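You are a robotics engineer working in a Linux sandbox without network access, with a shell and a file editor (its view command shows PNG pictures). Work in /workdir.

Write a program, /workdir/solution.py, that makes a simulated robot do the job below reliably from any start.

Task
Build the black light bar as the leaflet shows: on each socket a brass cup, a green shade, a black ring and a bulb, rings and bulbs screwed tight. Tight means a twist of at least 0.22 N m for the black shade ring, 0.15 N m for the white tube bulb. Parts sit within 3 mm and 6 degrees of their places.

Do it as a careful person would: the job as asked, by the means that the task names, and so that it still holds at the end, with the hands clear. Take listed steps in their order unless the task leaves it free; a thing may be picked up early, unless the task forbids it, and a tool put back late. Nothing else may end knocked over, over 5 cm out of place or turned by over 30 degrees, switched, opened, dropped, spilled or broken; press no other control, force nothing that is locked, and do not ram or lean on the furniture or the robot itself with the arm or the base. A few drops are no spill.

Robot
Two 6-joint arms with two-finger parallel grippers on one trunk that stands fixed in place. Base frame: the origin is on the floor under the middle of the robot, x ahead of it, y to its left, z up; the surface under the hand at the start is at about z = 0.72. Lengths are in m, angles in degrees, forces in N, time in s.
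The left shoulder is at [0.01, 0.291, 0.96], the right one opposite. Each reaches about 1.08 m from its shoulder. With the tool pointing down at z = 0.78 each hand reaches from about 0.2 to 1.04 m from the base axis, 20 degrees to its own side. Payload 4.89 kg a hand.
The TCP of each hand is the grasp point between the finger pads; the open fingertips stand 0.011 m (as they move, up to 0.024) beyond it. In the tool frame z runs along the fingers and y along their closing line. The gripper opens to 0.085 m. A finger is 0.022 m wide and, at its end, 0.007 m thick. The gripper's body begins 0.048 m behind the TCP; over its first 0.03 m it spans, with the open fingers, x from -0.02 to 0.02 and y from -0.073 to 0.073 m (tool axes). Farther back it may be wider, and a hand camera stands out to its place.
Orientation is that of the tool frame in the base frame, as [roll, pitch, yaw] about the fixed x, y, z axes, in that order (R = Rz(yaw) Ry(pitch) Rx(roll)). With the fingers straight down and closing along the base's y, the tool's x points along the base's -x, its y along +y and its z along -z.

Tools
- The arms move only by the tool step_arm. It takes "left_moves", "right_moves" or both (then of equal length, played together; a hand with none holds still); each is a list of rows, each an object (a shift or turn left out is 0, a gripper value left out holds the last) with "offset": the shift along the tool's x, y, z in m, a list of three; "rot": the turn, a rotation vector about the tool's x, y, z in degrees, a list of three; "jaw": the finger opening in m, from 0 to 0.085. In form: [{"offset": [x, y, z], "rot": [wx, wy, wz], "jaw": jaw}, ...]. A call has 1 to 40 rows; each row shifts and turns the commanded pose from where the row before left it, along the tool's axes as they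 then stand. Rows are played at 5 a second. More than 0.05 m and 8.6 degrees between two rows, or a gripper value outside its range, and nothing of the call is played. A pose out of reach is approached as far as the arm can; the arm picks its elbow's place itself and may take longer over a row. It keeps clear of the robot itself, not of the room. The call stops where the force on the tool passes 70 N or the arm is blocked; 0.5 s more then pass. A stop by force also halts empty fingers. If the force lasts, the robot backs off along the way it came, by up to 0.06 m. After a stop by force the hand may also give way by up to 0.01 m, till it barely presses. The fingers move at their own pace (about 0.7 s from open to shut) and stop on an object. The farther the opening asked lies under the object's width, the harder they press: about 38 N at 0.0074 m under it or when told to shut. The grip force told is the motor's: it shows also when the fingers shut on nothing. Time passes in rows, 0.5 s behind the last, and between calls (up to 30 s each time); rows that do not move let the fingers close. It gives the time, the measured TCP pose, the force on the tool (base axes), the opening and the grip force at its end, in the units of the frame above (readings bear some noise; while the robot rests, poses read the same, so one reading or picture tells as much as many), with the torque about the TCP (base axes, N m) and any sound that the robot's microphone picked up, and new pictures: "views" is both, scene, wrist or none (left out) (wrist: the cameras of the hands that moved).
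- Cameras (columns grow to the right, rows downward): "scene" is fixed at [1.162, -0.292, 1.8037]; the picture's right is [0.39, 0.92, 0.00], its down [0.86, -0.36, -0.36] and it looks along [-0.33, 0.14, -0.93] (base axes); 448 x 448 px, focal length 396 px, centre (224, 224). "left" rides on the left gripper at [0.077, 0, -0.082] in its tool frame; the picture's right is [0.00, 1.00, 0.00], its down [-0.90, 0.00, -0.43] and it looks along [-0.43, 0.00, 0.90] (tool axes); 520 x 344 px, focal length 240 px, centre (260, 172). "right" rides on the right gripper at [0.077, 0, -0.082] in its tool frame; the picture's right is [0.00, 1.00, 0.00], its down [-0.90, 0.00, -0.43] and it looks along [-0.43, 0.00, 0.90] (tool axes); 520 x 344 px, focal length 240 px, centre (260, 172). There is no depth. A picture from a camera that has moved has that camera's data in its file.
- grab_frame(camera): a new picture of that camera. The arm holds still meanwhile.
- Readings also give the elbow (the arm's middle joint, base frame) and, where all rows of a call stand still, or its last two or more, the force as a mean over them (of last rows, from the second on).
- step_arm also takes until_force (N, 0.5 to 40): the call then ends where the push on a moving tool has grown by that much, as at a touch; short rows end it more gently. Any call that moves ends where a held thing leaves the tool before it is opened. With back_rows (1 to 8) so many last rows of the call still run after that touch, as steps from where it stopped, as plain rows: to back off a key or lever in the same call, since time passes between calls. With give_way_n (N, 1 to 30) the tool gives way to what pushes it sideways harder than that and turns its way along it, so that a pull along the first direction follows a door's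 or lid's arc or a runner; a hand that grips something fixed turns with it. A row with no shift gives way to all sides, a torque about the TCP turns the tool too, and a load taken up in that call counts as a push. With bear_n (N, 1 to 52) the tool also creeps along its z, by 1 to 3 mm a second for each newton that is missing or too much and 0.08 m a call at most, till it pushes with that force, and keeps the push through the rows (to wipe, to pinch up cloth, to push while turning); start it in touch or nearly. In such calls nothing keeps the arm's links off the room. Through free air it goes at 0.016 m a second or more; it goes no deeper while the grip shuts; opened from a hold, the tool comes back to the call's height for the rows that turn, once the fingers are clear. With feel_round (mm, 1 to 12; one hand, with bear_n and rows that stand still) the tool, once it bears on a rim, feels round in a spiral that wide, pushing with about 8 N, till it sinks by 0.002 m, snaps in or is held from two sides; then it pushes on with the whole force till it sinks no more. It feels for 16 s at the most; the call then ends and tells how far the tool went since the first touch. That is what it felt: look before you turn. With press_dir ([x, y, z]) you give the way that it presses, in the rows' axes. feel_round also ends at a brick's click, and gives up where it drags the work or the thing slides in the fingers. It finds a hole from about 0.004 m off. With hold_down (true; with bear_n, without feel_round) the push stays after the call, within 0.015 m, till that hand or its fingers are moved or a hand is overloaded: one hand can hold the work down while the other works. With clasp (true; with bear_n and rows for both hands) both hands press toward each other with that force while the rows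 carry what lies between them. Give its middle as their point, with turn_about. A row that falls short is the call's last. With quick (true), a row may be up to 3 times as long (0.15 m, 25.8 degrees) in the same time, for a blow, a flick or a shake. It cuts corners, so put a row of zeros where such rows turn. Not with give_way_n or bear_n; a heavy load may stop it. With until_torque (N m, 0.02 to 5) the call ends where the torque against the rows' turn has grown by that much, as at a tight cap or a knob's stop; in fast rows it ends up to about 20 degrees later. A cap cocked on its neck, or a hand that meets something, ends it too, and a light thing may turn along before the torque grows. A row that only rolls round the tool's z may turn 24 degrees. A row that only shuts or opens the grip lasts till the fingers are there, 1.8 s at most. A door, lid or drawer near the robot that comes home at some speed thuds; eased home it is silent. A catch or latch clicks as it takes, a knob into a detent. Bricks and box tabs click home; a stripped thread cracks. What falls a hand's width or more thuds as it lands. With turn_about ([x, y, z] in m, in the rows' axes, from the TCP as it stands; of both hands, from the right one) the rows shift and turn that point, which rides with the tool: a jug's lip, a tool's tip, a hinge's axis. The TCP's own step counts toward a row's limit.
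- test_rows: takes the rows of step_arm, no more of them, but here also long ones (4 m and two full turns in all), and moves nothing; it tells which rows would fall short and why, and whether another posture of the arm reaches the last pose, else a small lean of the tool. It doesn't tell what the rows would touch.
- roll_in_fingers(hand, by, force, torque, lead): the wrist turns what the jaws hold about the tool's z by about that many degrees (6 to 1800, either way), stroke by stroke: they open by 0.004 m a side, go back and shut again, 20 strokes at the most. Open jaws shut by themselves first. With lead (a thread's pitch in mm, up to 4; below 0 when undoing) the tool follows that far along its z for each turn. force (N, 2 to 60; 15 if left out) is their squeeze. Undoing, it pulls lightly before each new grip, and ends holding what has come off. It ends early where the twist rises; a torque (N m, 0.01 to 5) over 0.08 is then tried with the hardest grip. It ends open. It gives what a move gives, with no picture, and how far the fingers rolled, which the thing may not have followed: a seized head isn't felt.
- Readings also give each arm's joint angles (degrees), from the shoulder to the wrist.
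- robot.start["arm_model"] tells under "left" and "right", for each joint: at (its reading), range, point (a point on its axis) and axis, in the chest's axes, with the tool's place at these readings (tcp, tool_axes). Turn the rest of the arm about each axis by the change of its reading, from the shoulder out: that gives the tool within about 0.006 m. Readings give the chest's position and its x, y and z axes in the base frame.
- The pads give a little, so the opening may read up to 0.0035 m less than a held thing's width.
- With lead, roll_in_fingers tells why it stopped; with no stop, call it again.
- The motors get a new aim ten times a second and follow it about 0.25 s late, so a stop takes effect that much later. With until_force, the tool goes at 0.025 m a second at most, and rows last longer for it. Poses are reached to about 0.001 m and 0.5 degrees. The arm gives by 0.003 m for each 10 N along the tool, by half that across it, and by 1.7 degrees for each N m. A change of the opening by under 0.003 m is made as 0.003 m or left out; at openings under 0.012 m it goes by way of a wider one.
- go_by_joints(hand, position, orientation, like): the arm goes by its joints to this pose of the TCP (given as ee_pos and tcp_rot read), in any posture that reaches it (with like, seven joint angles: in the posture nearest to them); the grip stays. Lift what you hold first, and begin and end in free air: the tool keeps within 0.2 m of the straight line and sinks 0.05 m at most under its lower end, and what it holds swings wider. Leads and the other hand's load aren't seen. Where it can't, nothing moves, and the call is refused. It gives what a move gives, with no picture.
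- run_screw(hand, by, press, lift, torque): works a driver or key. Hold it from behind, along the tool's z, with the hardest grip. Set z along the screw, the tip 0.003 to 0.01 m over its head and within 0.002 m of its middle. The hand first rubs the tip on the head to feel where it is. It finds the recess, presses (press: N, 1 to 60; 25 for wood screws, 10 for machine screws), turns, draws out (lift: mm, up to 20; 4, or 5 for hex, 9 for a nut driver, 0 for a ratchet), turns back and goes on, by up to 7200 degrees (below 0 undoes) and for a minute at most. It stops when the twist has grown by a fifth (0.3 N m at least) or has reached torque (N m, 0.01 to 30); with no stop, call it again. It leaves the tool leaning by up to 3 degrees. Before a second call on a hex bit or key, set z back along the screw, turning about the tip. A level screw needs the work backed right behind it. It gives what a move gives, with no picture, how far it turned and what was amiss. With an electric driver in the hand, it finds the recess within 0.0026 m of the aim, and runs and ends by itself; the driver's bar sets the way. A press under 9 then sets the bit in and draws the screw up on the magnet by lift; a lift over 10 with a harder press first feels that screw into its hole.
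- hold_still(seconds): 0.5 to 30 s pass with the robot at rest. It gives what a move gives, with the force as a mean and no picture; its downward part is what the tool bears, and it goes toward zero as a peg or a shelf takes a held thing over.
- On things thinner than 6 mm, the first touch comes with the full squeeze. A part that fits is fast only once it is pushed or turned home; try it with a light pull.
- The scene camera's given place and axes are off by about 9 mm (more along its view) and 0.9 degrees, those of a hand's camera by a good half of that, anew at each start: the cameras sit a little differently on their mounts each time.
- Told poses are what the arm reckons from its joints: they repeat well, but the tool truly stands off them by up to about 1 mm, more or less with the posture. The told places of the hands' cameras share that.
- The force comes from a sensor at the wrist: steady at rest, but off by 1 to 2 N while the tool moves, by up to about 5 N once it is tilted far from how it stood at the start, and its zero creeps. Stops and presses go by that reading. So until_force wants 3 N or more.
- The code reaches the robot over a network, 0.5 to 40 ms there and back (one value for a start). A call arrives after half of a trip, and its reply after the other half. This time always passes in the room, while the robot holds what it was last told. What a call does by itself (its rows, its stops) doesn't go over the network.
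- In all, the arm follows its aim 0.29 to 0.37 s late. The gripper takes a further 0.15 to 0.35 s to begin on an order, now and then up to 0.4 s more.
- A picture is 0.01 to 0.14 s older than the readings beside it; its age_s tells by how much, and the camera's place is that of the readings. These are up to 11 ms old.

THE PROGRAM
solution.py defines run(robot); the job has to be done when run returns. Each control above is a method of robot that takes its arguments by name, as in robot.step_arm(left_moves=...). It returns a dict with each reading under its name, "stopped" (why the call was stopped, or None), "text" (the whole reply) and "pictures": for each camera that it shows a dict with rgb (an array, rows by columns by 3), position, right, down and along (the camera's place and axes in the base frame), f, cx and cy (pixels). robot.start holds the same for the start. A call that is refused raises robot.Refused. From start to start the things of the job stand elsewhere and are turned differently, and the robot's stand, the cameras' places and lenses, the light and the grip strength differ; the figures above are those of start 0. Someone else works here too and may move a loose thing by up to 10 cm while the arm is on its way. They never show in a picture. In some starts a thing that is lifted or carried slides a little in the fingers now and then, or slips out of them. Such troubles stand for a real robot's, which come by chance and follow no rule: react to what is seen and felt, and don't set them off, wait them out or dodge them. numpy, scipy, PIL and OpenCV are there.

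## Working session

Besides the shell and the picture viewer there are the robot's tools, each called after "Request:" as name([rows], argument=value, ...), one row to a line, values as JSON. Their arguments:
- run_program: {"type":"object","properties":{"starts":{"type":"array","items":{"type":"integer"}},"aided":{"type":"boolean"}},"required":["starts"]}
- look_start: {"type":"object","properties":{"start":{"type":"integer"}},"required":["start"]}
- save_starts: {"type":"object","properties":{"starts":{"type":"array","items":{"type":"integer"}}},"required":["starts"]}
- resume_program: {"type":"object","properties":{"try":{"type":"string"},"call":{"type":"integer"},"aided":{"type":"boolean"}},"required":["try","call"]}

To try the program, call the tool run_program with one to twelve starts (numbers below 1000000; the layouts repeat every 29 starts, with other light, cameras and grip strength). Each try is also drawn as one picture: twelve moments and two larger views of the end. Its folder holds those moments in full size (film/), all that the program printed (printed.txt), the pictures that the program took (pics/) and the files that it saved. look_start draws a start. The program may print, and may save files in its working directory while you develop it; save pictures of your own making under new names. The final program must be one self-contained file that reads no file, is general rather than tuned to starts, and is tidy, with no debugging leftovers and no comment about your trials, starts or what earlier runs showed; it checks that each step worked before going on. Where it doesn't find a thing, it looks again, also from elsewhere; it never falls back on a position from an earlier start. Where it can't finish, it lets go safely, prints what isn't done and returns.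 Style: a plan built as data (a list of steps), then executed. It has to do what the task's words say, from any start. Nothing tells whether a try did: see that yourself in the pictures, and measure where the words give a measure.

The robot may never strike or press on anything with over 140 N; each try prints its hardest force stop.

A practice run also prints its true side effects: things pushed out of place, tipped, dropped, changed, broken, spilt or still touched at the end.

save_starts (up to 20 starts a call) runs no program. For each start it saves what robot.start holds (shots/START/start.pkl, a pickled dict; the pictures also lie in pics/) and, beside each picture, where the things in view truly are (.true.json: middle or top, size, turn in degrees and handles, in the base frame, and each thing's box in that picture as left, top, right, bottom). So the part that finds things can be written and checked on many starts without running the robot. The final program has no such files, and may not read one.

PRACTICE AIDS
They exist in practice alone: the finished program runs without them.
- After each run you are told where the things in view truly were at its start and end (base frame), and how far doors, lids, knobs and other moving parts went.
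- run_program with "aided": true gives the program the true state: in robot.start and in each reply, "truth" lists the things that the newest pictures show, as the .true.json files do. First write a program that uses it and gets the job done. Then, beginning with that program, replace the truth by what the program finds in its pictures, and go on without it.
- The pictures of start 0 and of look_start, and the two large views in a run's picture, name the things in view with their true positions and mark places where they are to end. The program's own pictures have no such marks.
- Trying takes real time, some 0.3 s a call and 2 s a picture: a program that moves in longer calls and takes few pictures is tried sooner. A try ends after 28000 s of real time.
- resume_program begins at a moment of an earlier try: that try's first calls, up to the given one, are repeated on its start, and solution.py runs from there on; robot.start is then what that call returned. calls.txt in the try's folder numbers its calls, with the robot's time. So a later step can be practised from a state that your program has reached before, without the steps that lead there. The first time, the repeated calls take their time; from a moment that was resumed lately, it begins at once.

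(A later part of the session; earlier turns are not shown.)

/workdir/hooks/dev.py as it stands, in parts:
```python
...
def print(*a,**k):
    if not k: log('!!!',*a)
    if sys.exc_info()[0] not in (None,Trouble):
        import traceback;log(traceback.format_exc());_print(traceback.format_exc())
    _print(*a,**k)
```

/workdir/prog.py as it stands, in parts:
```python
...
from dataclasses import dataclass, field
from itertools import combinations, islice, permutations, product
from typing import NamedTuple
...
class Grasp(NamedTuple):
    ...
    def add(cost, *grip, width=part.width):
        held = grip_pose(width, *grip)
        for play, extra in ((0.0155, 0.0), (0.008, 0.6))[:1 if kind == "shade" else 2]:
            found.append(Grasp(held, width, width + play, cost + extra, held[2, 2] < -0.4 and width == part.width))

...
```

```bash
cd /workdir && cat src/g_job.py; cat build.py; cat hooks/dev.py
```

```text
# -------------------------------------------------------------------------- the job

class Job:
    """The steps of the job. Each checks its own result, raises Trouble if it isn't right, and may be tried again."""

    def __init__(self, robot):
        start = robot.start
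        arms = [Arm(side, np.add(start["arm_model"][side]["point"][0], start["chest position"])) for side in ("left", "right")]
        self.rig, self.room = Rig(robot), Room(arms)
        self.hands = [Hand(self.rig, self.room, arm) for arm in arms]
        self.eyes, self.planner = Eyes(self.rig, self.room, self.hands), Planner(self.room)

    def hand_of(self, arm):
        """The hand of an arm, the other arm having made way for it."""
        hand = self.hands[self.room.arms.index(arm)]
        make_way(self.hands, hand)
        return hand

    def clear_view(self):
        parked = Arm.PARKED
        for hand in self.hands:
            rise = hand.arm.tool(parked)[2, 3] - hand.pose[2, 3]
            hand.line(shift(max(rise, 0) * Z) @ hand.pose)
            hand.sweep([hand.joints, parked])

    def tour(self):
        self.eyes.tour()

    def survey(self):
        self.eyes.survey()

    def calibrate(self):
        self.eyes.calibrate(self.planner)

    def take_stock(self):
        self.eyes.take_stock(self.planner)

    def make_room(self):
        """Move the parts that would be out of reach behind the shades."""
        for _ in range(2 * len(SOCKETS)):
            move = self.planner.early_move()
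            if not move:
                return
            self.carry(move)

    def fit(self, kind, count):
        """Bring parts of a kind to the sockets until this many sit there."""
        for _ in range(8):
            if len(self.room.seated(kind)) >= count:
                return
            self.carry(self.planner.next_move(kind))
        raise Trouble(f"no {kind} got to its socket")

    def screw(self, kind, count):
        """Screw parts of a kind down until this many are tight; one whose thread doesn't take is set on anew."""
        for _ in range(5):
            self.fit(kind, count)
            slack = [thing for thing in self.room.seated(kind) if not thing.tight]
            if not slack:
                return
            self.tighten(slack[0])
        raise Trouble(f"the {kind} doesn't get tight")

    def carry(self, move):
        """Make one carry, unless a close look at the part shows that it has to be planned anew."""
        hand, before = self.hand_of(move.arm), move.thing.pose
        hand.set_jaw(move.grasp.opening)
        hand.travel(self.planner.part_view(hand, table_tracks(move.pick[None])[0, -1], move.thing))
        self.eyes.look_round(hand.look(), move.thing)
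        move = move.thing in self.room.things and gap(before, move.thing.pose)[0] < 0.015 and self.planner.kept(move, before)
        if move:
            self.take(hand, move)
            if move.socket is None:
                self.put_down(hand, move.drop)
            else:
                self.put_on(hand, move.socket, move.drop)

    def take(self, hand, move):
        thing, (pick, _, near, hover) = move.thing, table_tracks(move.pick[None])[0]
        if gap(hand.pose, hover)[0] > 0.02:
            hand.travel(hover)
        hand.line(near)
        hand.reach_down(pick, thing)
        hand.grip(thing, move.grasp, pick)
        if thing.socket is not None and not self.draw_off(hand):
            self.leave(hand, thing.socket)
            thing.seated |= thing.kind in SCREWING
            raise Trouble(f"the {thing.kind} holds fast on its socket")
        thing.socket, thing.rolled = None, 0.0
        hand.line(hover, 0.01)

    def put_down(self, hand, drop):
        """Lay the held part on the table."""
        thing = hand.held
        drop, near, _, hover = table_tracks(drop[None])[0]
        hand.travel(hover)
        hand.line(near, 0.01)
        hand.feel(shift(-0.003 * Z) @ drop, 5)
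        hand.release(hand.grasp.opening)
        thing.pose = resting(thing)
        hand.line(hover, 0.01)

    def put_on(self, hand, socket, drop):
        """Set the held part on a socket, let go, and see that it sits there.

        A bulb that sinks past the mouth of the thread would only spin there, so it is taken on to another socket."""
        thing = hand.held
        while self.set_on(hand, socket, drop) < -SEAT_SLACK and thing.kind == "bulb":
            thing.refused.add(socket)
            untried = [other for other in self.room.open_to(thing) if other not in thing.refused]
            goal = self.planner.best_socket(hand.arm, thing, hand.hold, untried)
            if not goal or not self.draw_off(hand):
                break
            socket, drop, _ = goal
        self.leave(hand, socket)

    def set_on(self, hand, socket, drop):
        """Bring the held part down on a socket by sight and by feel; returns how far over its seat it stops."""
        thing = hand.held
        for miss in (0, 0.004, -0.004):     # a part may slide unseen along the camera's line of sight
            hand.travel(self.planner.socket_view(hand, socket_tracks(thing.kind, drop[None])[0, -1], socket))
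            view = hand.look()
            self.eyes.refit_hold(view, hand)
            if self.eyes.refit_bar([view]) < LIKELY:
                raise Trouble("the socket is not where it was")
            cost, drop = self.planner.set_on(hand.arm, thing, hand.hold, socket, like=drop)
            if not np.isfinite(cost):
                raise Trouble(f"the {thing.kind} has shifted too far in the fingers")
            aim = shift(miss * unit(np.cross(drop[:3, 1], Z))) @ drop
            hand.travel(socket_tracks(thing.kind, aim[None])[0, -1])
            if self.insert(hand, aim) or not self.draw_off(hand):
                return hand.pose[2, 3] - drop[2, 3]
        raise Trouble(f"the {thing.kind} doesn't go onto its socket")

    def insert(self, hand, drop):
        """Lower the held part till it bears, feeling for the opening if it stops short; returns whether it is in."""
        depth = SOCKET_TOP - PARTS[hand.held.kind].set_down
        hand.line(shift((depth + 0.006) * Z) @ drop, 0.005)
        for force in (6, 9):
            hand.feel(shift((drop[2, 3] - 0.009 - hand.pose[2, 3]) * Z) @ hand.pose, force)
            if hand.pose[2, 3] - drop[2, 3] < 0.003:
                return True
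        felt = hand.play([Hand.STILL] * 5, bear_n=8, feel_round=5, press_dir=(-hand.pose[2, :3]).tolist())["stopped"]
        short = hand.pose[2, 3] - drop[2, 3]
        hand.line(shift(0.003 * Z) @ hand.pose)     # this takes the push off
        return short < (depth - 0.005 if "held from two sides" in (felt or "") else 0.004)

    def clear_of_socket(self, hand, thing):
        """The pose over the hand's present one at which a part's foot would be well over the socket."""
        return shift(max(TABLE + SOCKET_TOP + 0.015 - thing.pose[2, 3], 0.02) * Z) @ hand.pose

    def draw_off(self, hand):
        """Lift the held part off a socket with a pull that is too light to lift the bar; returns whether it comes."""
        return not hand.feel(self.clear_of_socket(hand, hand.held), 6)

    def leave(self, hand, socket):
        """Let go of the part on a socket and look at it. One that doesn't sit right stays loose, to be taken again."""
        thing, part = hand.held, PARTS[hand.held.kind]
        hand.release(release_opening(thing.kind))
        thing.pose, thing.socket = self.room.seat(socket, part.set_down), socket
        hand.line(self.clear_of_socket(hand, thing), 0.008)
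        if not self.eyes.inspect(thing, [hand.look()], [hand], self.planner):
            self.room.things.remove(thing)
            raise Trouble(f"the {thing.kind} is not on its socket")
        if thing.pose[2, 3] < TABLE + part.set_down - SEAT_SLACK:
            self.room.note_refusal(thing)

    def tighten(self, thing):
        """Screw a part down until the twist rises. One that jams before the end of its thread is undone again."""
        part, hand = PARTS[thing.kind], self.reach_over(thing)
        fast = self.roll(hand, thing)
        jammed = fast and thing.rolled < 0.7 * part.thread
        if jammed:
            self.rig.call("roll_in_fingers", hand=hand.side, by=-thing.rolled - 360, force=30, lead=-part.pitch)
            hand.set_jaw(part.width + 0.01)
            thing.pose = self.room.seat(thing.socket, part.set_down)
        elif not fast:
            self.room.note_refusal(thing)
        thing.tight = thing.seated = fast and not jammed
        hand.line(shift(0.044 * Z) @ hand.pose, 0.008)

    def reach_over(self, thing):
        """Put open fingers round a part on its socket from above; returns the hand."""
        arm, tool = self.planner.over_socket(thing)
        hand = self.hand_of(arm)
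        hand.set_jaw(PARTS[thing.kind].width + 0.01)
        hand.travel(shift(0.035 * Z) @ tool)
        hand.line(shift(0.025 * Z) @ tool, 0.008)
        hand.reach_down(tool, thing)
        return hand

    def roll(self, hand, thing):
        """Turn a part till it withstands its twist twice running; returns False if it goes on turning instead."""
        part = PARTS[thing.kind]
        for _ in range(8):
            reply = self.rig.call("roll_in_fingers", hand=hand.side, by=max(1.1 * part.thread - thing.rolled, 300),
                                  force=18, torque=part.twist, lead=part.pitch)
            stop, rolled = reply["stopped"], reply.get("fingers rolled", 0.0)
            if stop and "torque asked for" not in stop:
                raise Trouble(f"screwing the {thing.kind} stopped: {stop}")
            thing.rolled += rolled
            thing.pose = self.room.seat(thing.socket, max(part.set_down - part.pitch * thing.rolled / 360_000, part.home))
            if stop and rolled < 40:
                return True
            if not stop and thing.rolled > 1.3 * part.thread:
                break
        return False

    def withdraw(self):
        for hand in self.hands:
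            hand.park()

    def let_go(self):
        """After trouble: get the fingers clear, and lay down what they hold."""
        for hand in self.hands:
            if not hand.held:
                hand.set_jaw(min(hand.opening + 0.004, 0.085))
            hand.back_off()
            if hand.held:
                self.eyes.refit_hold(hand.look(), hand)
                self.put_down(hand, self.planner.set_down(hand.arm, hand.held, [hand.grasp._replace(pose=hand.hold), hand.grasp]))

    def recover(self):
        self.let_go()
        self.tour()
        if self.room.doubt:
            self.survey()
        else:
            self.take_stock()


def resting(thing):
    """The pose in which a part that is let go just over the table comes to rest."""
    spot = shift(thing.middle * (1, 1, 0))
    if thing.axis[2] > 0.8:
        return spot @ STANDING
    return spot @ turn(Z, np.degrees(np.arctan2(thing.axis[1], thing.axis[0]))) @ lying(thing.kind)


class Step(NamedTuple):
    title: str
    action: object
    arguments: tuple = ()


def build_plan():
    """The leaflet's order: all cups, all shades, the rings, the bulbs."""
    plan = [Step("raise the arms", Job.clear_view),
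            Step("look the table over", Job.tour),
            Step("find the bar and the parts", Job.survey),
            Step("calibrate the cameras", Job.calibrate),
            Step("make sure of every part", Job.take_stock)]
    for kind, part in PARTS.items():
        if kind == "shade":
            plan.append(Step("move the parts that the shades would shut in", Job.make_room))
        for count, which in enumerate(("first", "second", "third"), 1):
            plan.append(Step(f"put on the {which} {kind}", Job.fit, (kind, count)))
            if part.pitch:
                plan.append(Step(f"screw the {which} {kind} tight", Job.screw, (kind, count)))
    return plan + [Step("move the hands clear", Job.withdraw)]


def attempt(job, step, tries=7):
    """Do a step, recovering from trouble between tries; returns whether it is done."""
    for number in range(tries):
        try:
            if number:
                job.recover()
            step.action(job, *step.arguments)
            return True
        except Exception as trouble:     # whatever it is, the hands must not be left as they are
            print(f"Trouble with '{step.title}': {trouble}.")
    return False


def run(robot):
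    job, plan = Job(robot), build_plan()
    for index, step in enumerate(plan):
        if not attempt(job, step):
            for action in (job.let_go, job.withdraw):
                try:
                    action()
                except Exception as trouble:
                    print(f"While letting go: {trouble}.")
            print("Not done: " + "; ".join(left.title for left in plan[index:]) + ".")
            return
    print("The light bar is built.")
import glob,sys
src=''.join(open(f).read() for f in sorted(glob.glob('/workdir/src/*.py')))
open('/workdir/prog.py','w').write(src)
if len(sys.argv)>1:
    open('/workdir/solution.py','w').write(src+''.join('\n\n'+open(f).read() for f in sys.argv[1:] if f!='final'))
# development hook: logs to log.txt, pickles views; never part of the final program
import pickle,time,functools,sys
np.set_printoptions(precision=4,suppress=True,linewidth=200)
_LOG=open('log.txt','w');_T0=time.time();_S={'truth':[],'n':0,'job':None,'pic':0}
_NAMES={'brass socket cup':'cup','green enamel shade':'shade','black shade ring':'ring','white tube bulb':'bulb','bulb block':'block','leaflet':'leaflet','black light bar':'bar'}
def log(*a):
    j=_S['job'];print(f"[{_S['n']} {j.rig.readings.get('time_s',0):.0f}s/{time.time()-_T0:.0f}]",*a,file=_LOG,flush=True)
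def terr(t):
    c=[x for x in _S['truth'] if _NAMES.get(x['name'])==t.kind]
    if not c: return '-'
    x=min(c,key=lambda x:np.linalg.norm(np.array(x['centre'])-t.middle))
    return f"{np.round((t.middle-x['centre'])*1000,1)} tilt {angle(t.axis,Z):.0f}/{x['tilt']}"
_call=Rig.call
def call(self,control,**kw):
    r=_call(self,control,**kw);_S['n']+=1
    if r.get('pictures'):
        _S['truth']=r.get('truth',[]);_S['lastpics']=r['pictures']
    if r['stopped'] or control=='roll_in_fingers' or 'sound' in str(r.keys()) or 'leant' in str(r.keys()):
        s=kw.get('hand') or ('left' if 'left_moves' in kw else 'right')
        log('   ',control,{k:v for k,v in kw.items() if not k.endswith('moves') and k!='press_dir'},(r['stopped'] or '').replace('the force on the tool changed by as much as was asked','TOUCH').split('; the commanded')[0],r.get(s+'_ee_pos'),r.get(s+'_tcp_rot'),'F',r.get(s+'_wrist_force'),'jaw',r.get(s+'_opening'),{k:v for k,v in r.items() if not k.startswith(('left','right','chest','pictures','text','truth','time_s','stopped'))})
    return r
Rig.call=call
_vinit=View.__init__
def vinit(self,picture,mount,shields):
    _vinit(self,picture,mount,shields);j=_S['job'];self.n=_S['n']
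    pickle.dump(dict(picture=picture,mount=mount.pose,shields=shields,truth=_S['truth'],things=[(t.kind,t.pose,t.socket) for t in j.room.things],state=[dict(vars(t)) for t in j.room.things],
        hands=[(h.side,h.pose,h.opening,h.held and j.room.things.index(h.held),h.hold) for h in j.hands]),open(f"view{_S['n']:04d}.pkl",'wb'))
View.__init__=vinit
_jinit=Job.__init__
def jinit(self,robot): _jinit(self,robot);_S['job']=self
Job.__init__=jinit
def wrap(cls,name,after):
    f=getattr(cls,name)
    @functools.wraps(f)
    def g(*a,**k):
        r=f(*a,**k);after(r,*a,**k);return r
    setattr(cls,name,g)
def _room(r,e,*a):
    for m in [h.mount for h in e.hands]: log('   mount',m.pose[:3,3]*1000,Rotation.from_matrix(m.pose[:3,:3]).as_rotvec(degrees=True))
    log('   bar',e.room.bar.middle,len(e.sightings))
def _stock(r,e,p):
    log('   stock',' '.join(f'{t.kind}({t.middle[0]:.3f},{t.middle[1]:.3f}){accord(witnesses(e.views,t,e.room.without(t)),t,e.room.without(t)):.2f}' for t in e.room.things if t.socket is None))
    log('   table',np.round(e.table.sides,2),np.round(e.table.ends,2),[(round(float(b.pose[1,3]),2),float(b.half[2])) for b in e.room.bounds],'phantoms',e.phantoms)
wrap(Eyes,'survey',_room);wrap(Eyes,'calibrate',_room);wrap(Eyes,'take_stock',_stock)
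wrap(Job,'tighten',lambda r,j,t:log('    TIGHT' if t.tight else '    NOTTIGHT',t.kind,t.socket,t.rolled))
wrap(Eyes,'refit',lambda r,e,v,t,l:(len(v)==1 or not r) and log('    refit',len(v),t.kind,r,f'{v[0].agreement(t,e.room.things):.2f}',t.middle,terr(t)))
wrap(Eyes,'refit_bar',lambda r,e,v:log('    bar',f'{r:.2f}',e.room.bar.middle,f'{np.degrees(np.arctan2(*e.room.bar.pose[1::-1,0])):.2f}'))
def _hold(r,e,v,h):
    nom=Thing(h.held.kind,h.pose@np.linalg.inv(_S['hold0']))
    log('    hold',h.held.kind,f'{r:.2f}','slide',(h.held.middle-nom.middle)@h.pose[:3,:3]*1000,f'{angle(h.held.axis,nom.axis):.1f}deg','err',terr(h.held))
wrap(Eyes,'refit_hold',_hold)
wrap(Eyes,'seating',lambda r,e,v,t:log('    seating',t.kind,t.socket,f'{r[0]:.2f} {r[1][2,3]-TABLE:.4f}',terr(Thing(t.kind,r[1]))))
wrap(Planner,'next_move',lambda m,*a:log('  move',m.thing.kind,m.thing.middle,m.arm.side,f'cost {m.cost:.1f} pitch {angle(m.pick[:3,2],-Z):.0f} open {m.grasp.opening:.3f} socket',m.socket))
wrap(Planner,'early_move',lambda m,*a:m and log('  early',m.thing.kind,m.thing.middle,m.arm.side,f'cost {m.cost:.1f}',m.drop[:3,3]))
wrap(Hand,'grip',lambda r,h,t,g,p:(log('    grip',h.opening),_S.update(hold0=h.hold)))
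wrap(Planner,"part_view",lambda r,p,h,hv,t:gap(r,hv)[0]>0 and log("    peek",(r-hv)[:3,3],h.sight(hv).share(t,p.room.things),h.sight(r).share(t,p.room.things)))
wrap(Job,'draw_off',lambda r,j,h:log('    draw_off',r))
wrap(Job,'insert',lambda r,j,h,d:log('    insert',r,(h.pose[:3,3]-d[:3,3])*1000,h.reading('wrist_force')))
_attempt=attempt
def attempt(job,step,tries=7):
    log(step.title);return _attempt(job,step,tries)
_print=print
def print(*a,**k):
    if not k: log('!!!',*a)
    if sys.exc_info()[0] not in (None,Trouble):
        import traceback;log(traceback.format_exc());_print(traceback.format_exc())
    _print(*a,**k)
```

```bash
cd /workdir && cp -r src src_v6 && sed -i 's/from itertools import combinations, islice, permutations, product/from itertools import combinations, permutations, product/' src/a_shapes.py && python3 build.py hooks/dev.py && python3 - <<'E'
import ast,re,collections
s=open('prog.py').read();t=ast.parse(s)
defs=set()
for n in ast.walk(t):
    if isinstance(n,(ast.FunctionDef,ast.ClassDef)): defs.add(n.name)
    if isinstance(n,ast.Name) and isinstance(n.ctx,ast.Store): defs.add(n.id)
    if isinstance(n,ast.Attribute) and isinstance(n.ctx,ast.Store): defs.add(n.attr)
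    if isinstance(n,ast.alias): defs.add((n.asname or n.name))
    if isinstance(n,ast.arg): defs.add(n.arg)
loads=collections.Counter()
for n in ast.walk(t):
    if isinstance(n,ast.Name) and isinstance(n.ctx,ast.Load): loads[n.id]+=1
    if isinstance(n,ast.Attribute) and isinstance(n.ctx,ast.Load): loads[n.attr]+=1
print([d for d in defs if not loads[d]])
# unused args / locals per function
for f in ast.walk(t):
    if isinstance(f,ast.FunctionDef):
        used={n.id for n in ast.walk(f) if isinstance(n,ast.Name) and isinstance(n.ctx,ast.Load)}
        st={n.id for n in ast.walk(f) if isinstance(n,ast.Name) and isinstance(n.ctx,ast.Store)}|{a.arg for a in f.args.args}
        u=[x for x in st-used if x not in('_','self')]
        if u: print(f.name,u)
print(max(len(l) for l in s.splitlines()), sum(len(l)>130 for l in s.splitlines()))
E
```

```text
['_', '__init__']
tightness ['own']
136 7
```

Request:
run_program(starts=[1027,1028,1029,1030,1031,1032,1033,1034,1035,1036,1037,1038])

```text
start 1027: the program ran to its end; ended at 1524 s after 316 calls; force stops 0; side effects: none; picture: runs/044_start1027/film.png
truly, at the start (base frame, m): brass socket cup middle [0.617, 0.534, 0.733], turned -30.0 degrees; green enamel shade middle [0.676, 0.253, 0.742], turned 176.0 degrees; brass socket cup middle [0.427, 0.419, 0.733], turned -97.0 degrees; green enamel shade middle [0.674, 0.097, 0.742], turned -89.0 degrees; brass socket cup middle [0.387, 0.282, 0.733], turned -36.0 degrees; green enamel shade middle [0.643, -0.045, 0.742], turned -90.0 degrees; black shade ring middle [0.721, 0.407, 0.728], turned -113.0 degrees; white tube bulb middle [0.38, 0.029, 0.742], turned 163.0 degrees; black shade ring middle [0.434, 0.503, 0.728], turned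 170.0 degrees; white tube bulb middle [0.454, -0.297, 0.742], turned -164.0 degrees; black shade ring middle [0.623, 0.383, 0.728], turned 68.0 degrees; white tube bulb middle [0.793, -0.149, 0.742], turned 128.0 degrees; bulb block middle [0.57, -0.19, 0.732], turned -90.0 degrees; black light bar middle [0.5, 0.11, 0.757], turned -90.0 degrees; leaflet middle [0.863, 0.124, 0.853], turned -91.0 degrees
truly, at the end (base frame, m): green enamel shade middle [0.499, -0.039, 0.793], turned 139.0 degrees; brass socket cup middle [0.5, -0.041, 0.758], turned -138.0 degrees; green enamel shade middle [0.5, 0.11, 0.793], turned -66.0 degrees; green enamel shade middle [0.501, 0.26, 0.793], turned -61.0 degrees; black shade ring middle [0.5, 0.11, 0.782], turned -152.0 degrees; white tube bulb middle [0.5, 0.26, 0.824], turned -15.0 degrees; black shade ring middle [0.5, 0.26, 0.782], turned -143.0 degrees; white tube bulb middle [0.5, 0.11, 0.824], turned -52.0 degrees; black shade ring middle [0.5, -0.04, 0.782], turned -2.0 degrees; white tube bulb middle [0.5, -0.04, 0.824], turned 10.0 degrees; short notched divider middle [0.485, -0.435, 0.748], turned -90.0 degrees; short notched divider middle [0.485, -0.475, 0.748], turned -90.0 degrees; long plain divider middle [0.485, -0.515, 0.748], turned -90.0 degrees; long notched divider middle [0.485, -0.555, 0.748], turned -90.0 degrees; divider rack middle [0.485, -0.515, 0.73], turned -90.0 degrees; long plain divider middle [0.485, -0.595, 0.748], turned -90.0 degrees
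The light bar is built.

start 1028: the program ran to its end; ended at 1522 s after 333 calls; force stops 0; side effects: none; picture: runs/044_start1028/film.png
truly, at the start (base frame, m): brass socket cup middle [0.749, -0.609, 0.733], turned 81.0 degrees; green enamel shade middle [0.681, -0.377, 0.742], turned 16.0 degrees; brass socket cup middle [0.956, -0.601, 0.733], turned 172.0 degrees; green enamel shade middle [0.696, -0.206, 0.742], turned -10.0 degrees; brass socket cup middle [0.961, -0.503, 0.733], turned -115.0 degrees; green enamel shade middle [0.703, -0.049, 0.742], turned 87.0 degrees; black shade ring middle [0.664, -0.574, 0.728], turned 99.0 degrees; white tube bulb middle [0.924, 0.194, 0.742], turned 170.0 degrees; black shade ring middle [0.843, -0.492, 0.728], turned -21.0 degrees; white tube bulb middle [0.525, 0.104, 0.742], turned -153.0 degrees; black shade ring middle [0.861, -0.581, 0.728], turned 92.0 degrees; white tube bulb middle [0.795, 0.18, 0.742], turned -56.0 degrees; leaflet middle [0.479, -0.237, 0.853], turned 90.0 degrees; bulb block middle [0.78, 0.09, 0.732], turned 90.0 degrees; black light bar middle [0.85, -0.21, 0.757], turned 90.0 degrees
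truly, at the end (base frame, m): brass socket cup middle [0.845, -0.36, 0.758], turned 161.0 degrees; green enamel shade middle [0.845, -0.359, 0.793], turned 22.0 degrees; green enamel shade middle [0.845, -0.21, 0.793], turned -10.0 degrees; brass socket cup middle [0.844, -0.06, 0.758], turned -86.0 degrees; green enamel shade middle [0.844, -0.059, 0.793], turned 87.0 degrees; black shade ring middle [0.845, -0.21, 0.782], turned 146.0 degrees; white tube bulb middle [0.845, -0.36, 0.824], turned 165.0 degrees; black shade ring middle [0.846, -0.06, 0.782], turned -138.0 degrees; white tube bulb middle [0.845, -0.21, 0.824], turned -176.0 degrees; black shade ring middle [0.845, -0.36, 0.782], turned 134.0 degrees; white tube bulb middle [0.846, -0.06, 0.823], turned 150.0 degrees; leaflet middle [0.479, -0.237, 0.853], turned 90.0 degrees; leaflet middle [0.491, 0.73, 0.853], turned 90.0 degrees; walnut cup peg middle [0.666, 0.47, 0.759], turned 90.0 degrees; walnut cup peg middle [0.666, 0.415, 0.759], turned 90.0 degrees; walnut cup peg middle [0.666, 0.36, 0.759], turned 90.0 degrees
The light bar is built.

start 1029: the program ran to its end; ended at 1615 s after 364 calls; force stops 0; side effects: none; picture: runs/044_start1029/film.png
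truly, at the start (base frame, m): brass socket cup middle [0.685, -0.433, 0.733], turned 81.0 degrees; green enamel shade middle [0.634, -0.272, 0.742], turned 95.0 degrees; brass socket cup middle [0.844, -0.528, 0.733], turned -136.0 degrees; green enamel shade middle [0.657, -0.114, 0.742], turned 101.0 degrees; brass socket cup middle [0.878, -0.41, 0.733], turned 157.0 degrees; green enamel shade middle [0.649, 0.05, 0.742], turned 92.0 degrees; black shade ring middle [0.548, -0.522, 0.728], turned 114.0 degrees; white tube bulb middle [0.552, 0.253, 0.742], turned 97.0 degrees; black shade ring middle [0.77, -0.432, 0.728], turned -103.0 degrees; white tube bulb middle [0.892, 0.191, 0.742], turned 140.0 degrees; black shade ring middle [0.897, -0.19, 0.728], turned -3.0 degrees; white tube bulb middle [0.705, 0.331, 0.742], turned 77.0 degrees; bulb block middle [0.73, 0.19, 0.732], turned 90.0 degrees; leaflet middle [0.438, -0.092, 0.853], turned 94.0 degrees; black light bar middle [0.8, -0.11, 0.757], turned 90.0 degrees
truly, at the end (base frame, m): brass socket cup middle [0.799, 0.04, 0.758], turned 129.0 degrees; green enamel shade middle [0.798, -0.261, 0.793], turned 88.0 degrees; brass socket cup middle [0.798, -0.11, 0.758], turned -49.0 degrees; green enamel shade middle [0.799, -0.109, 0.793], turned 97.0 degrees; brass socket cup middle [0.798, -0.26, 0.758], turned 165.0 degrees; green enamel shade middle [0.8, 0.04, 0.793], turned 86.0 degrees; black shade ring middle [0.799, -0.11, 0.782], turned -171.0 degrees; white tube bulb middle [0.799, -0.26, 0.824], turned 121.0 degrees; black shade ring middle [0.799, -0.26, 0.782], turned -83.0 degrees; white tube bulb middle [0.799, -0.11, 0.824], turned 137.0 degrees; black shade ring middle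 [0.799, 0.04, 0.782], turned 154.0 degrees; white tube bulb middle [0.799, 0.04, 0.824], turned 131.0 degrees; walnut cup peg middle [0.616, 0.46, 0.759], turned 90.0 degrees; walnut cup peg middle [0.616, 0.515, 0.759], turned 90.0 degrees; walnut cup peg middle [0.664, 0.46, 0.759], turned 90.0 degrees; walnut cup peg middle [0.664, 0.515, 0.759], turned 90.0 degrees
Trouble with 'put on the second shade': the shade slipped out of the right hand.
Trouble with 'put on the first bulb': the bulb holds fast on its socket.
The light bar is built.

start 1030: the program ran to its end; ended at 1461 s after 310 calls; force stops 0; side effects: none; picture: runs/044_start1030/film.png
truly, at the start (base frame, m): brass socket cup middle [0.712, -0.383, 0.733], turned 21.0 degrees; green enamel shade middle [0.681, -0.26, 0.742], turned 98.0 degrees; brass socket cup middle [0.817, -0.427, 0.733], turned 173.0 degrees; green enamel shade middle [0.713, -0.105, 0.742], turned 86.0 degrees; brass socket cup middle [0.952, -0.295, 0.733], turned 175.0 degrees; green enamel shade middle [0.719, 0.058, 0.742], turned 92.0 degrees; black shade ring middle [0.764, -0.519, 0.728], turned 43.0 degrees; white tube bulb middle [0.972, 0.221, 0.742], turned -6.0 degrees; black shade ring middle [0.952, -0.422, 0.728], turned 47.0 degrees; white tube bulb middle [0.768, 0.31, 0.742], turned 116.0 degrees; black shade ring middle [0.891, -0.539, 0.728], turned 102.0 degrees; white tube bulb middle [0.573, 0.172, 0.742], turned 31.0 degrees; leaflet middle [0.493, -0.119, 0.853], turned 91.0 degrees; bulb block middle [0.78, 0.19, 0.732], turned 90.0 degrees; walnut cup peg middle [0.666, 0.46, 0.759], turned 90.0 degrees; walnut cup peg middle [0.714, 0.46, 0.759], turned 90.0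 degrees
truly, at the end (base frame, m): brass socket cup middle [0.848, -0.26, 0.758], turned 38.0 degrees; green enamel shade middle [0.849, -0.109, 0.793], turned 98.0 degrees; green enamel shade middle [0.85, 0.039, 0.793], turned 105.0 degrees; brass socket cup middle [0.849, 0.041, 0.758], turned -178.0 degrees; green enamel shade middle [0.848, -0.26, 0.793], turned 67.0 degrees; black shade ring middle [0.849, -0.11, 0.782], turned 131.0 degrees; white tube bulb middle [0.848, -0.26, 0.824], turned 100.0 degrees; black shade ring middle [0.848, -0.26, 0.782], turned 67.0 degrees; white tube bulb middle [0.849, -0.11, 0.824], turned 111.0 degrees; black shade ring middle [0.849, 0.04, 0.782], turned -155.0 degrees; white tube bulb middle [0.849, 0.04, 0.824], turned 142.0 degrees; walnut cup peg middle [0.666, 0.46, 0.759], turned 90.0 degrees; walnut cup peg middle [0.666, 0.515, 0.759], turned 90.0 degrees; walnut cup peg middle [0.666, 0.57, 0.759], turned 90.0 degrees; leaflet middle [0.493, -0.119, 0.853], turned 91.0 degrees
The light bar is built.

start 1031: the program ran to its end; ended at 1625 s after 345 calls; force stops 0; side effects: none; picture: runs/044_start1031/film.png
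truly, at the start (base frame, m): brass socket cup middle [0.772, -0.418, 0.733], turned 93.0 degrees; green enamel shade middle [0.64, -0.263, 0.742], turned 90.0 degrees; brass socket cup middle [0.555, -0.497, 0.733], turned -41.0 degrees; green enamel shade middle [0.661, -0.117, 0.742], turned 93.0 degrees; brass socket cup middle [0.87, -0.544, 0.733], turned -9.0 degrees; green enamel shade middle [0.631, 0.074, 0.742], turned 93.0 degrees; black shade ring middle [0.861, -0.382, 0.728], turned -33.0 degrees; white tube bulb middle [0.544, 0.231, 0.742], turned -57.0 degrees; black shade ring middle [0.763, -0.528, 0.728], turned 125.0 degrees; white tube bulb middle [0.91, -0.063, 0.742], turned 89.0 degrees; black shade ring middle [0.578, -0.393, 0.728], turned 178.0 degrees; white tube bulb middle [0.716, 0.305, 0.742], turned 95.0 degrees; bulb block middle [0.73, 0.19, 0.732], turned 90.0 degrees; leaflet middle [0.432, -0.127, 0.853], turned 85.0 degrees; black light bar middle [0.8, -0.11, 0.757], turned 90.0 degrees
truly, at the end (base frame, m): brass socket cup middle [0.796, -0.259, 0.758], turned 100.0 degrees; green enamel shade middle [0.796, -0.109, 0.793], turned 95.0 degrees; green enamel shade middle [0.795, -0.259, 0.793], turned 70.0 degrees; brass socket cup middle [0.797, 0.041, 0.758], turned 105.0 degrees; green enamel shade middle [0.798, 0.042, 0.793], turned 86.0 degrees; black shade ring middle [0.796, -0.259, 0.782], turned -58.0 degrees; white tube bulb middle [0.796, -0.259, 0.824], turned 96.0 degrees; black shade ring middle [0.798, 0.041, 0.782], turned -149.0 degrees; white tube bulb middle [0.797, -0.109, 0.824], turned 152.0 degrees; black shade ring middle [0.797, -0.109, 0.782], turned -179.0 degrees; white tube bulb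 middle [0.798, 0.041, 0.824], turned 129.0 degrees; leaflet middle [0.432, -0.127, 0.853], turned 85.0 degrees; peg block middle [0.64, 0.515, 0.728], turned 90.0 degrees
The light bar is built.

start 1032: the program ran to its end; ended at 1562 s after 346 calls; force stops 0; side effects: none; picture: runs/044_start1032/film.png
truly, at the start (base frame, m): brass socket cup middle [0.976, -0.204, 0.733], turned -120.0 degrees; green enamel shade middle [0.696, -0.261, 0.742], turned 88.0 degrees; brass socket cup middle [0.961, -0.36, 0.733], turned 93.0 degrees; green enamel shade middle [0.695, -0.097, 0.742], turned 92.0 degrees; brass socket cup middle [0.868, -0.436, 0.733], turned -159.0 degrees; green enamel shade middle [0.696, 0.059, 0.742], turned 92.0 degrees; black shade ring middle [0.574, -0.324, 0.728], turned 117.0 degrees; white tube bulb middle [0.864, 0.296, 0.742], turned 53.0 degrees; black shade ring middle [0.696, -0.401, 0.728], turned 63.0 degrees; white tube bulb middle [0.814, 0.177, 0.775], turned 94.0 degrees; black shade ring middle [0.699, -0.509, 0.728], turned -110.0 degrees; white tube bulb middle [0.705, 0.313, 0.742], turned 67.0 degrees; leaflet middle [0.492, -0.055, 0.853], turned 86.0 degrees; bulb block middle [0.814, 0.177, 0.732], turned 94.0 degrees; walnut cup peg middle [0.666, 0.46, 0.759], turned 90.0 degrees; walnut cup peg middle [0.714, 0.46, 0.759], turned 90.0 degrees
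truly, at the end (base frame, m): green enamel shade middle [0.847, -0.111, 0.793], turned 112.0 degrees; green enamel shade middle [0.848, 0.039, 0.793], turned 89.0 degrees; brass socket cup middle [0.846, -0.261, 0.758], turned -154.0 degrees; green enamel shade middle [0.846, -0.26, 0.793], turned 66.0 degrees; black shade ring middle [0.847, -0.111, 0.782], turned -176.0 degrees; white tube bulb middle [0.846, -0.261, 0.824], turned 104.0 degrees; black shade ring middle [0.846, -0.261, 0.782], turned 97.0 degrees; white tube bulb middle [0.847, -0.111, 0.823], turned 78.0 degrees; black shade ring middle [0.848, 0.039, 0.782], turned -28.0 degrees; white tube bulb middle [0.848, 0.039, 0.824], turned 145.0 degrees; walnut cup peg middle [0.666, 0.46, 0.759], turned 90.0 degrees
Trouble with 'put on the second cup': the hand met something on the way down to the cup.
The light bar is built.

start 1033: the program ran to its end; ended at 1632 s after 361 calls; force stops 0; side effects: none; picture: runs/044_start1033/film.png
truly, at the start (base frame, m): brass socket cup middle [0.714, -0.428, 0.733], turned 98.0 degrees; green enamel shade middle [0.716, -0.313, 0.742], turned 92.0 degrees; brass socket cup middle [0.911, -0.594, 0.733], turned -157.0 degrees; green enamel shade middle [0.695, -0.165, 0.742], turned 89.0 degrees; brass socket cup middle [0.794, -0.438, 0.733], turned -97.0 degrees; green enamel shade middle [0.706, -0.015, 0.742], turned 176.0 degrees; black shade ring middle [0.537, -0.511, 0.728], turned 7.0 degrees; white tube bulb middle [0.543, 0.132, 0.742], turned -12.0 degrees; black shade ring middle [0.809, -0.537, 0.728], turned -105.0 degrees; white tube bulb middle [0.596, 0.136, 0.742], turned 175.0 degrees; black shade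 ring middle [0.971, -0.354, 0.728], turned 60.0 degrees; white tube bulb middle [0.828, 0.289, 0.742], turned 105.0 degrees; leaflet middle [0.488, -0.242, 0.853], turned 97.0 degrees; bulb block middle [0.78, 0.14, 0.732], turned 90.0 degrees; black light bar middle [0.85, -0.16, 0.757], turned 90.0 degrees
truly, at the end (base frame, m): brass socket cup middle [0.846, -0.311, 0.758], turned 139.0 degrees; green enamel shade middle [0.846, -0.31, 0.793], turned 96.0 degrees; green enamel shade middle [0.845, -0.011, 0.793], turned 111.0 degrees; brass socket cup middle [0.845, -0.161, 0.758], turned -74.0 degrees; green enamel shade middle [0.846, -0.16, 0.793], turned 162.0 degrees; black shade ring middle [0.845, -0.011, 0.782], turned -10.0 degrees; white tube bulb middle [0.846, -0.311, 0.823], turned 115.0 degrees; black shade ring middle [0.846, -0.311, 0.782], turned -38.0 degrees; white tube bulb middle [0.846, -0.161, 0.824], turned 113.0 degrees; black shade ring middle [0.846, -0.161, 0.782], turned -142.0 degrees; white tube bulb middle [0.845, -0.011, 0.824], turned 128.0 degrees; leaflet middle [0.488, -0.242, 0.853], turned 97.0 degrees; walnut cup peg middle [0.666, 0.465, 0.759], turned 90.0 degrees; walnut cup peg middle [0.666, 0.41, 0.759], turned 90.0 degrees
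Trouble with 'put on the third ring': the fingers found 40 mm where the ring should be.
The light bar is built.

start 1034: the program ran to its end; ended at 1627 s after 349 calls; force stops 0; side effects: none; picture: runs/044_start1034/film.png
truly, at the start (base frame, m): brass socket cup middle [0.683, 0.441, 0.733], turned -144.0 degrees; green enamel shade middle [0.655, 0.271, 0.742], turned -95.0 degrees; brass socket cup middle [0.563, 0.419, 0.733], turned 75.0 degrees; green enamel shade middle [0.661, 0.104, 0.742], turned -89.0 degrees; brass socket cup middle [0.385, 0.194, 0.733], turned 35.0 degrees; green enamel shade middle [0.646, -0.069, 0.742], turned -89.0 degrees; black shade ring middle [0.511, 0.518, 0.728], turned 63.0 degrees; white tube bulb middle [0.785, -0.242, 0.742], turned -111.0 degrees; black shade ring middle [0.385, 0.322, 0.728], turned 41.0 degrees; white tube bulb middle [0.605, -0.317, 0.742], turned 26.0 degrees; black shade ring middle [0.844, 0.505, 0.728], turned -53.0 degrees; white tube bulb middle [0.44, -0.29, 0.742], turned -148.0 degrees; bulb block middle [0.57, -0.19, 0.732], turned -90.0 degrees; black light bar middle [0.5, 0.11, 0.757], turned -90.0 degrees; leaflet middle [0.847, 0.141, 0.853], turned -91.0 degrees
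truly, at the end (base frame, m): brass socket cup middle [0.499, -0.039, 0.758], turned 132.0 degrees; green enamel shade middle [0.499, -0.04, 0.793], turned -122.0 degrees; green enamel shade middle [0.5, 0.11, 0.793], turned -82.0 degrees; green enamel shade middle [0.501, 0.26, 0.793], turned -62.0 degrees; black shade ring middle [0.5, 0.11, 0.782], turned -49.0 degrees; white tube bulb middle [0.501, 0.26, 0.824], turned -28.0 degrees; black shade ring middle [0.499, -0.04, 0.782], turned -21.0 degrees; white tube bulb middle [0.5, 0.11, 0.824], turned -22.0 degrees; black shade ring middle [0.501, 0.26, 0.782], turned 10.0 degrees; white tube bulb middle [0.499, -0.04, 0.824], turned 1.0 degrees; short notched divider middle [0.485, -0.435, 0.748], turned -90.0 degrees; short notched divider middle [0.485, -0.475, 0.748], turned -90.0 degrees; long plain divider middle [0.485, -0.515, 0.748], turned -90.0 degrees; long notched divider middle [0.485, -0.555, 0.748], turned -90.0 degrees; divider rack middle [0.485, -0.515, 0.73], turned -90.0 degrees; long plain divider middle [0.485, -0.595, 0.748], turned -90.0 degrees
Trouble with 'put on the third ring': the fingers found 40 mm where the ring should be.
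The light bar is built.

start 1035: the program ran to its end; ended at 1462 s after 307 calls; force stops 0; side effects: none; picture: runs/044_start1035/film.png
truly, at the start (base frame, m): brass socket cup middle [0.708, -0.373, 0.733], turned -63.0 degrees; green enamel shade middle [0.765, -0.252, 0.742], turned 90.0 degrees; brass socket cup middle [0.85, -0.396, 0.733], turned -5.0 degrees; green enamel shade middle [0.757, -0.11, 0.742], turned 90.0 degrees; brass socket cup middle [1.008, -0.381, 0.733], turned 92.0 degrees; green enamel shade middle [0.738, 0.057, 0.742], turned 75.0 degrees; black shade ring middle [0.672, -0.487, 0.728], turned -156.0 degrees; white tube bulb middle [1.001, 0.175, 0.742], turned -130.0 degrees; black shade ring middle [0.819, -0.477, 0.728], turned -110.0 degrees; white tube bulb middle [0.793, 0.281, 0.742], turned -82.0 degrees; black shade ring middle [0.977, -0.504, 0.728], turned -4.0 degrees; white tube bulb middle [0.945, 0.271, 0.742], turned -63.0 degrees; leaflet middle [0.54, -0.163, 0.853], turned 93.0 degrees; bulb block middle [0.83, 0.19, 0.732], turned 90.0 degrees
truly, at the end (base frame, m): brass socket cup middle [0.893, -0.259, 0.758], turned -93.0 degrees; green enamel shade middle [0.894, -0.109, 0.793], turned 66.0 degrees; brass socket cup middle [0.893, -0.11, 0.758], turned 13.0 degrees; green enamel shade middle [0.896, 0.041, 0.793], turned 141.0 degrees; green enamel shade middle [0.892, -0.259, 0.793], turned 50.0 degrees; black shade ring middle [0.894, -0.11, 0.782], turned -49.0 degrees; white tube bulb middle [0.892, -0.26, 0.824], turned 134.0 degrees; black shade ring middle [0.892, -0.26, 0.782], turned -40.0 degrees; white tube bulb middle [0.894, -0.11, 0.824], turned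 106.0 degrees; black shade ring middle [0.896, 0.04, 0.782], turned 61.0 degrees; white tube bulb middle [0.896, 0.04, 0.824], turned 134.0 degrees; leaflet middle [0.54, -0.163, 0.853], turned 93.0 degrees
The light bar is built.

start 1036: the program ran to its end; ended at 1565 s after 323 calls; force stops 0; side effects: none; picture: runs/044_start1036/film.png
truly, at the start (base frame, m): brass socket cup middle [0.644, -0.379, 0.733], turned -35.0 degrees; green enamel shade middle [0.659, -0.257, 0.742], turned 94.0 degrees; brass socket cup middle [0.465, -0.443, 0.733], turned -30.0 degrees; green enamel shade middle [0.627, -0.081, 0.742], turned 91.0 degrees; brass socket cup middle [0.86, -0.39, 0.733], turned 63.0 degrees; green enamel shade middle [0.645, 0.074, 0.742], turned 177.0 degrees; black shade ring middle [0.768, -0.381, 0.728], turned -66.0 degrees; white tube bulb middle [0.897, 0.181, 0.742], turned -167.0 degrees; black shade ring middle [0.602, -0.51, 0.728], turned 5.0 degrees; white tube bulb middle [0.698, 0.253, 0.742], turned -119.0 degrees; black shade ring middle [0.888, -0.49, 0.728], turned -82.0 degrees; white tube bulb middle [0.909, 0.046, 0.742], turned -90.0 degrees; bulb block middle [0.73, 0.19, 0.732], turned 90.0 degrees; leaflet middle [0.43, -0.106, 0.853], turned 88.0 degrees; walnut cup peg middle [0.616, 0.46, 0.759], turned 90.0 degrees; walnut cup peg middle [0.664, 0.46, 0.759], turned 90.0 degrees
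truly, at the end (base frame, m): green enamel shade middle [0.795, -0.109, 0.793], turned 104.0 degrees; green enamel shade middle [0.794, 0.04, 0.793], turned 98.0 degrees; brass socket cup middle [0.795, 0.041, 0.758], turned 90.0 degrees; green enamel shade middle [0.793, -0.26, 0.793], turned 152.0 degrees; black shade ring middle [0.794, -0.26, 0.782], turned -153.0 degrees; white tube bulb middle [0.794, -0.26, 0.824], turned 110.0 degrees; black shade ring middle [0.795, 0.04, 0.782], turned 81.0 degrees; white tube bulb middle [0.795, -0.11, 0.824], turned 96.0 degrees; black shade ring middle [0.795, -0.11, 0.782], turned 9.0 degrees; white tube bulb middle [0.795, 0.04, 0.824], turned -179.0 degrees; walnut cup peg middle [0.616, 0.46, 0.759], turned 90.0 degrees; walnut cup peg middle [0.664, 0.46, 0.759], turned 90.0 degrees; peg block middle [0.64, 0.515, 0.728], turned 90.0 degrees; leaflet middle [0.43, -0.106, 0.853], turned 88.0 degrees
The light bar is built.

start 1037: the program ran to its end; ended at 1760 s after 401 calls; force stops 0; side effects: none; picture: runs/044_start1037/film.png
truly, at the start (base frame, m): brass socket cup middle [0.633, -0.495, 0.733], turned -80.0 degrees; green enamel shade middle [0.745, -0.364, 0.742], turned 103.0 degrees; brass socket cup middle [1.007, -0.388, 0.733], turned -93.0 degrees; green enamel shade middle [0.708, -0.202, 0.742], turned 91.0 degrees; brass socket cup middle [0.979, -0.494, 0.733], turned -27.0 degrees; green enamel shade middle [0.707, -0.023, 0.742], turned -90.0 degrees; black shade ring middle [0.751, -0.537, 0.728], turned 0.0 degrees; white tube bulb middle [0.877, 0.215, 0.742], turned 120.0 degrees; black shade ring middle [0.864, -0.486, 0.728], turned -4.0 degrees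; white tube bulb middle [0.687, 0.188, 0.742], turned -113.0 degrees; black shade ring middle [1.005, -0.656, 0.728], turned -117.0 degrees; white tube bulb middle [0.999, -0.197, 0.742], turned 28.0 degrees; leaflet middle [0.524, -0.215, 0.853], turned 91.0 degrees; bulb block middle [0.83, 0.09, 0.732], turned 90.0 degrees
truly, at the end (base frame, m): brass socket cup middle [0.895, -0.21, 0.758], turned -45.0 degrees; green enamel shade middle [0.896, -0.36, 0.793], turned 103.0 degrees; green enamel shade middle [0.892, -0.061, 0.793], turned 71.0 degrees; brass socket cup middle [0.896, -0.36, 0.758], turned -20.0 degrees; green enamel shade middle [0.894, -0.211, 0.793], turned -104.0 degrees; black shade ring middle [0.894, -0.21, 0.782], turned 9.0 degrees; white tube bulb middle [0.897, -0.36, 0.824], turned 141.0 degrees; black shade ring middle [0.897, -0.36, 0.782], turned -72.0 degrees; white tube bulb middle [0.894, -0.21, 0.824], turned 111.0 degrees; black shade ring middle [0.892, -0.06, 0.782], turned -79.0 degrees; white tube bulb middle [0.892, -0.06, 0.824], turned -160.0 degrees; leaflet middle [0.524, -0.215, 0.853], turned 91.0 degrees; leaflet middle [0.541, 0.73, 0.853], turned 90.0 degrees
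Trouble with 'put on the first shade': the fingers found 0 mm where the shade should be.
Trouble with 'put on the second shade': the shade slipped out of the right hand.
The light bar is built.

start 1038: the program ran to its end; ended at 1564 s after 319 calls; force stops 0; side effects: none; picture: runs/044_start1038/film.png
truly, at the start (base frame, m): brass socket cup middle [0.663, -0.411, 0.733], turned 74.0 degrees; green enamel shade middle [0.657, -0.265, 0.742], turned 90.0 degrees; brass socket cup middle [0.594, -0.528, 0.733], turned -104.0 degrees; green enamel shade middle [0.652, -0.106, 0.742], turned 90.0 degrees; brass socket cup middle [0.8, -0.417, 0.733], turned -148.0 degrees; green enamel shade middle [0.657, 0.045, 0.742], turned 90.0 degrees; black shade ring middle [0.896, -0.397, 0.728], turned 122.0 degrees; white tube bulb middle [0.889, 0.27, 0.742], turned 180.0 degrees; black shade ring middle [0.912, -0.187, 0.728], turned -117.0 degrees; white tube bulb middle [0.796, 0.311, 0.742], turned 51.0 degrees; black shade ring middle [0.888, -0.558, 0.728], turned -6.0 degrees; white tube bulb middle [0.59, 0.195, 0.775], turned 78.0 degrees; bulb block middle [0.673, 0.178, 0.732], turned 78.0 degrees; leaflet middle [0.43, -0.207, 0.853], turned 91.0 degrees; walnut cup peg middle [0.616, 0.46, 0.759], turned 90.0 degrees; walnut cup peg middle [0.664, 0.46, 0.759], turned 90.0 degrees
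truly, at the end (base frame, m): brass socket cup middle [0.799, -0.26, 0.758], turned 86.0 degrees; green enamel shade middle [0.798, -0.261, 0.793], turned 93.0 degrees; green enamel shade middle [0.799, 0.039, 0.793], turned 97.0 degrees; green enamel shade middle [0.799, -0.111, 0.793], turned 75.0 degrees; black shade ring middle [0.799, 0.04, 0.782], turned 146.0 degrees; white tube bulb middle [0.799, -0.26, 0.824], turned 125.0 degrees; black shade ring middle [0.799, -0.26, 0.782], turned 25.0 degrees; white tube bulb middle [0.799, -0.11, 0.824], turned 123.0 degrees; black shade ring middle [0.799, -0.11, 0.782], turned 69.0 degrees; white tube bulb middle [0.799, 0.04, 0.824], turned 73.0 degrees; leaflet middle [0.43, -0.207, 0.853], turned 91.0 degrees; walnut cup peg middle [0.616, 0.46, 0.759], turned 90.0 degrees; walnut cup peg middle [0.616, 0.515, 0.759], turned 90.0 degrees; walnut cup peg middle [0.616, 0.57, 0.759], turned 90.0 degrees; walnut cup peg middle [0.664, 0.46, 0.759], turned 90.0 degrees; walnut cup peg middle [0.664, 0.515, 0.759], turned 90.0 degrees
The light bar is built.
```

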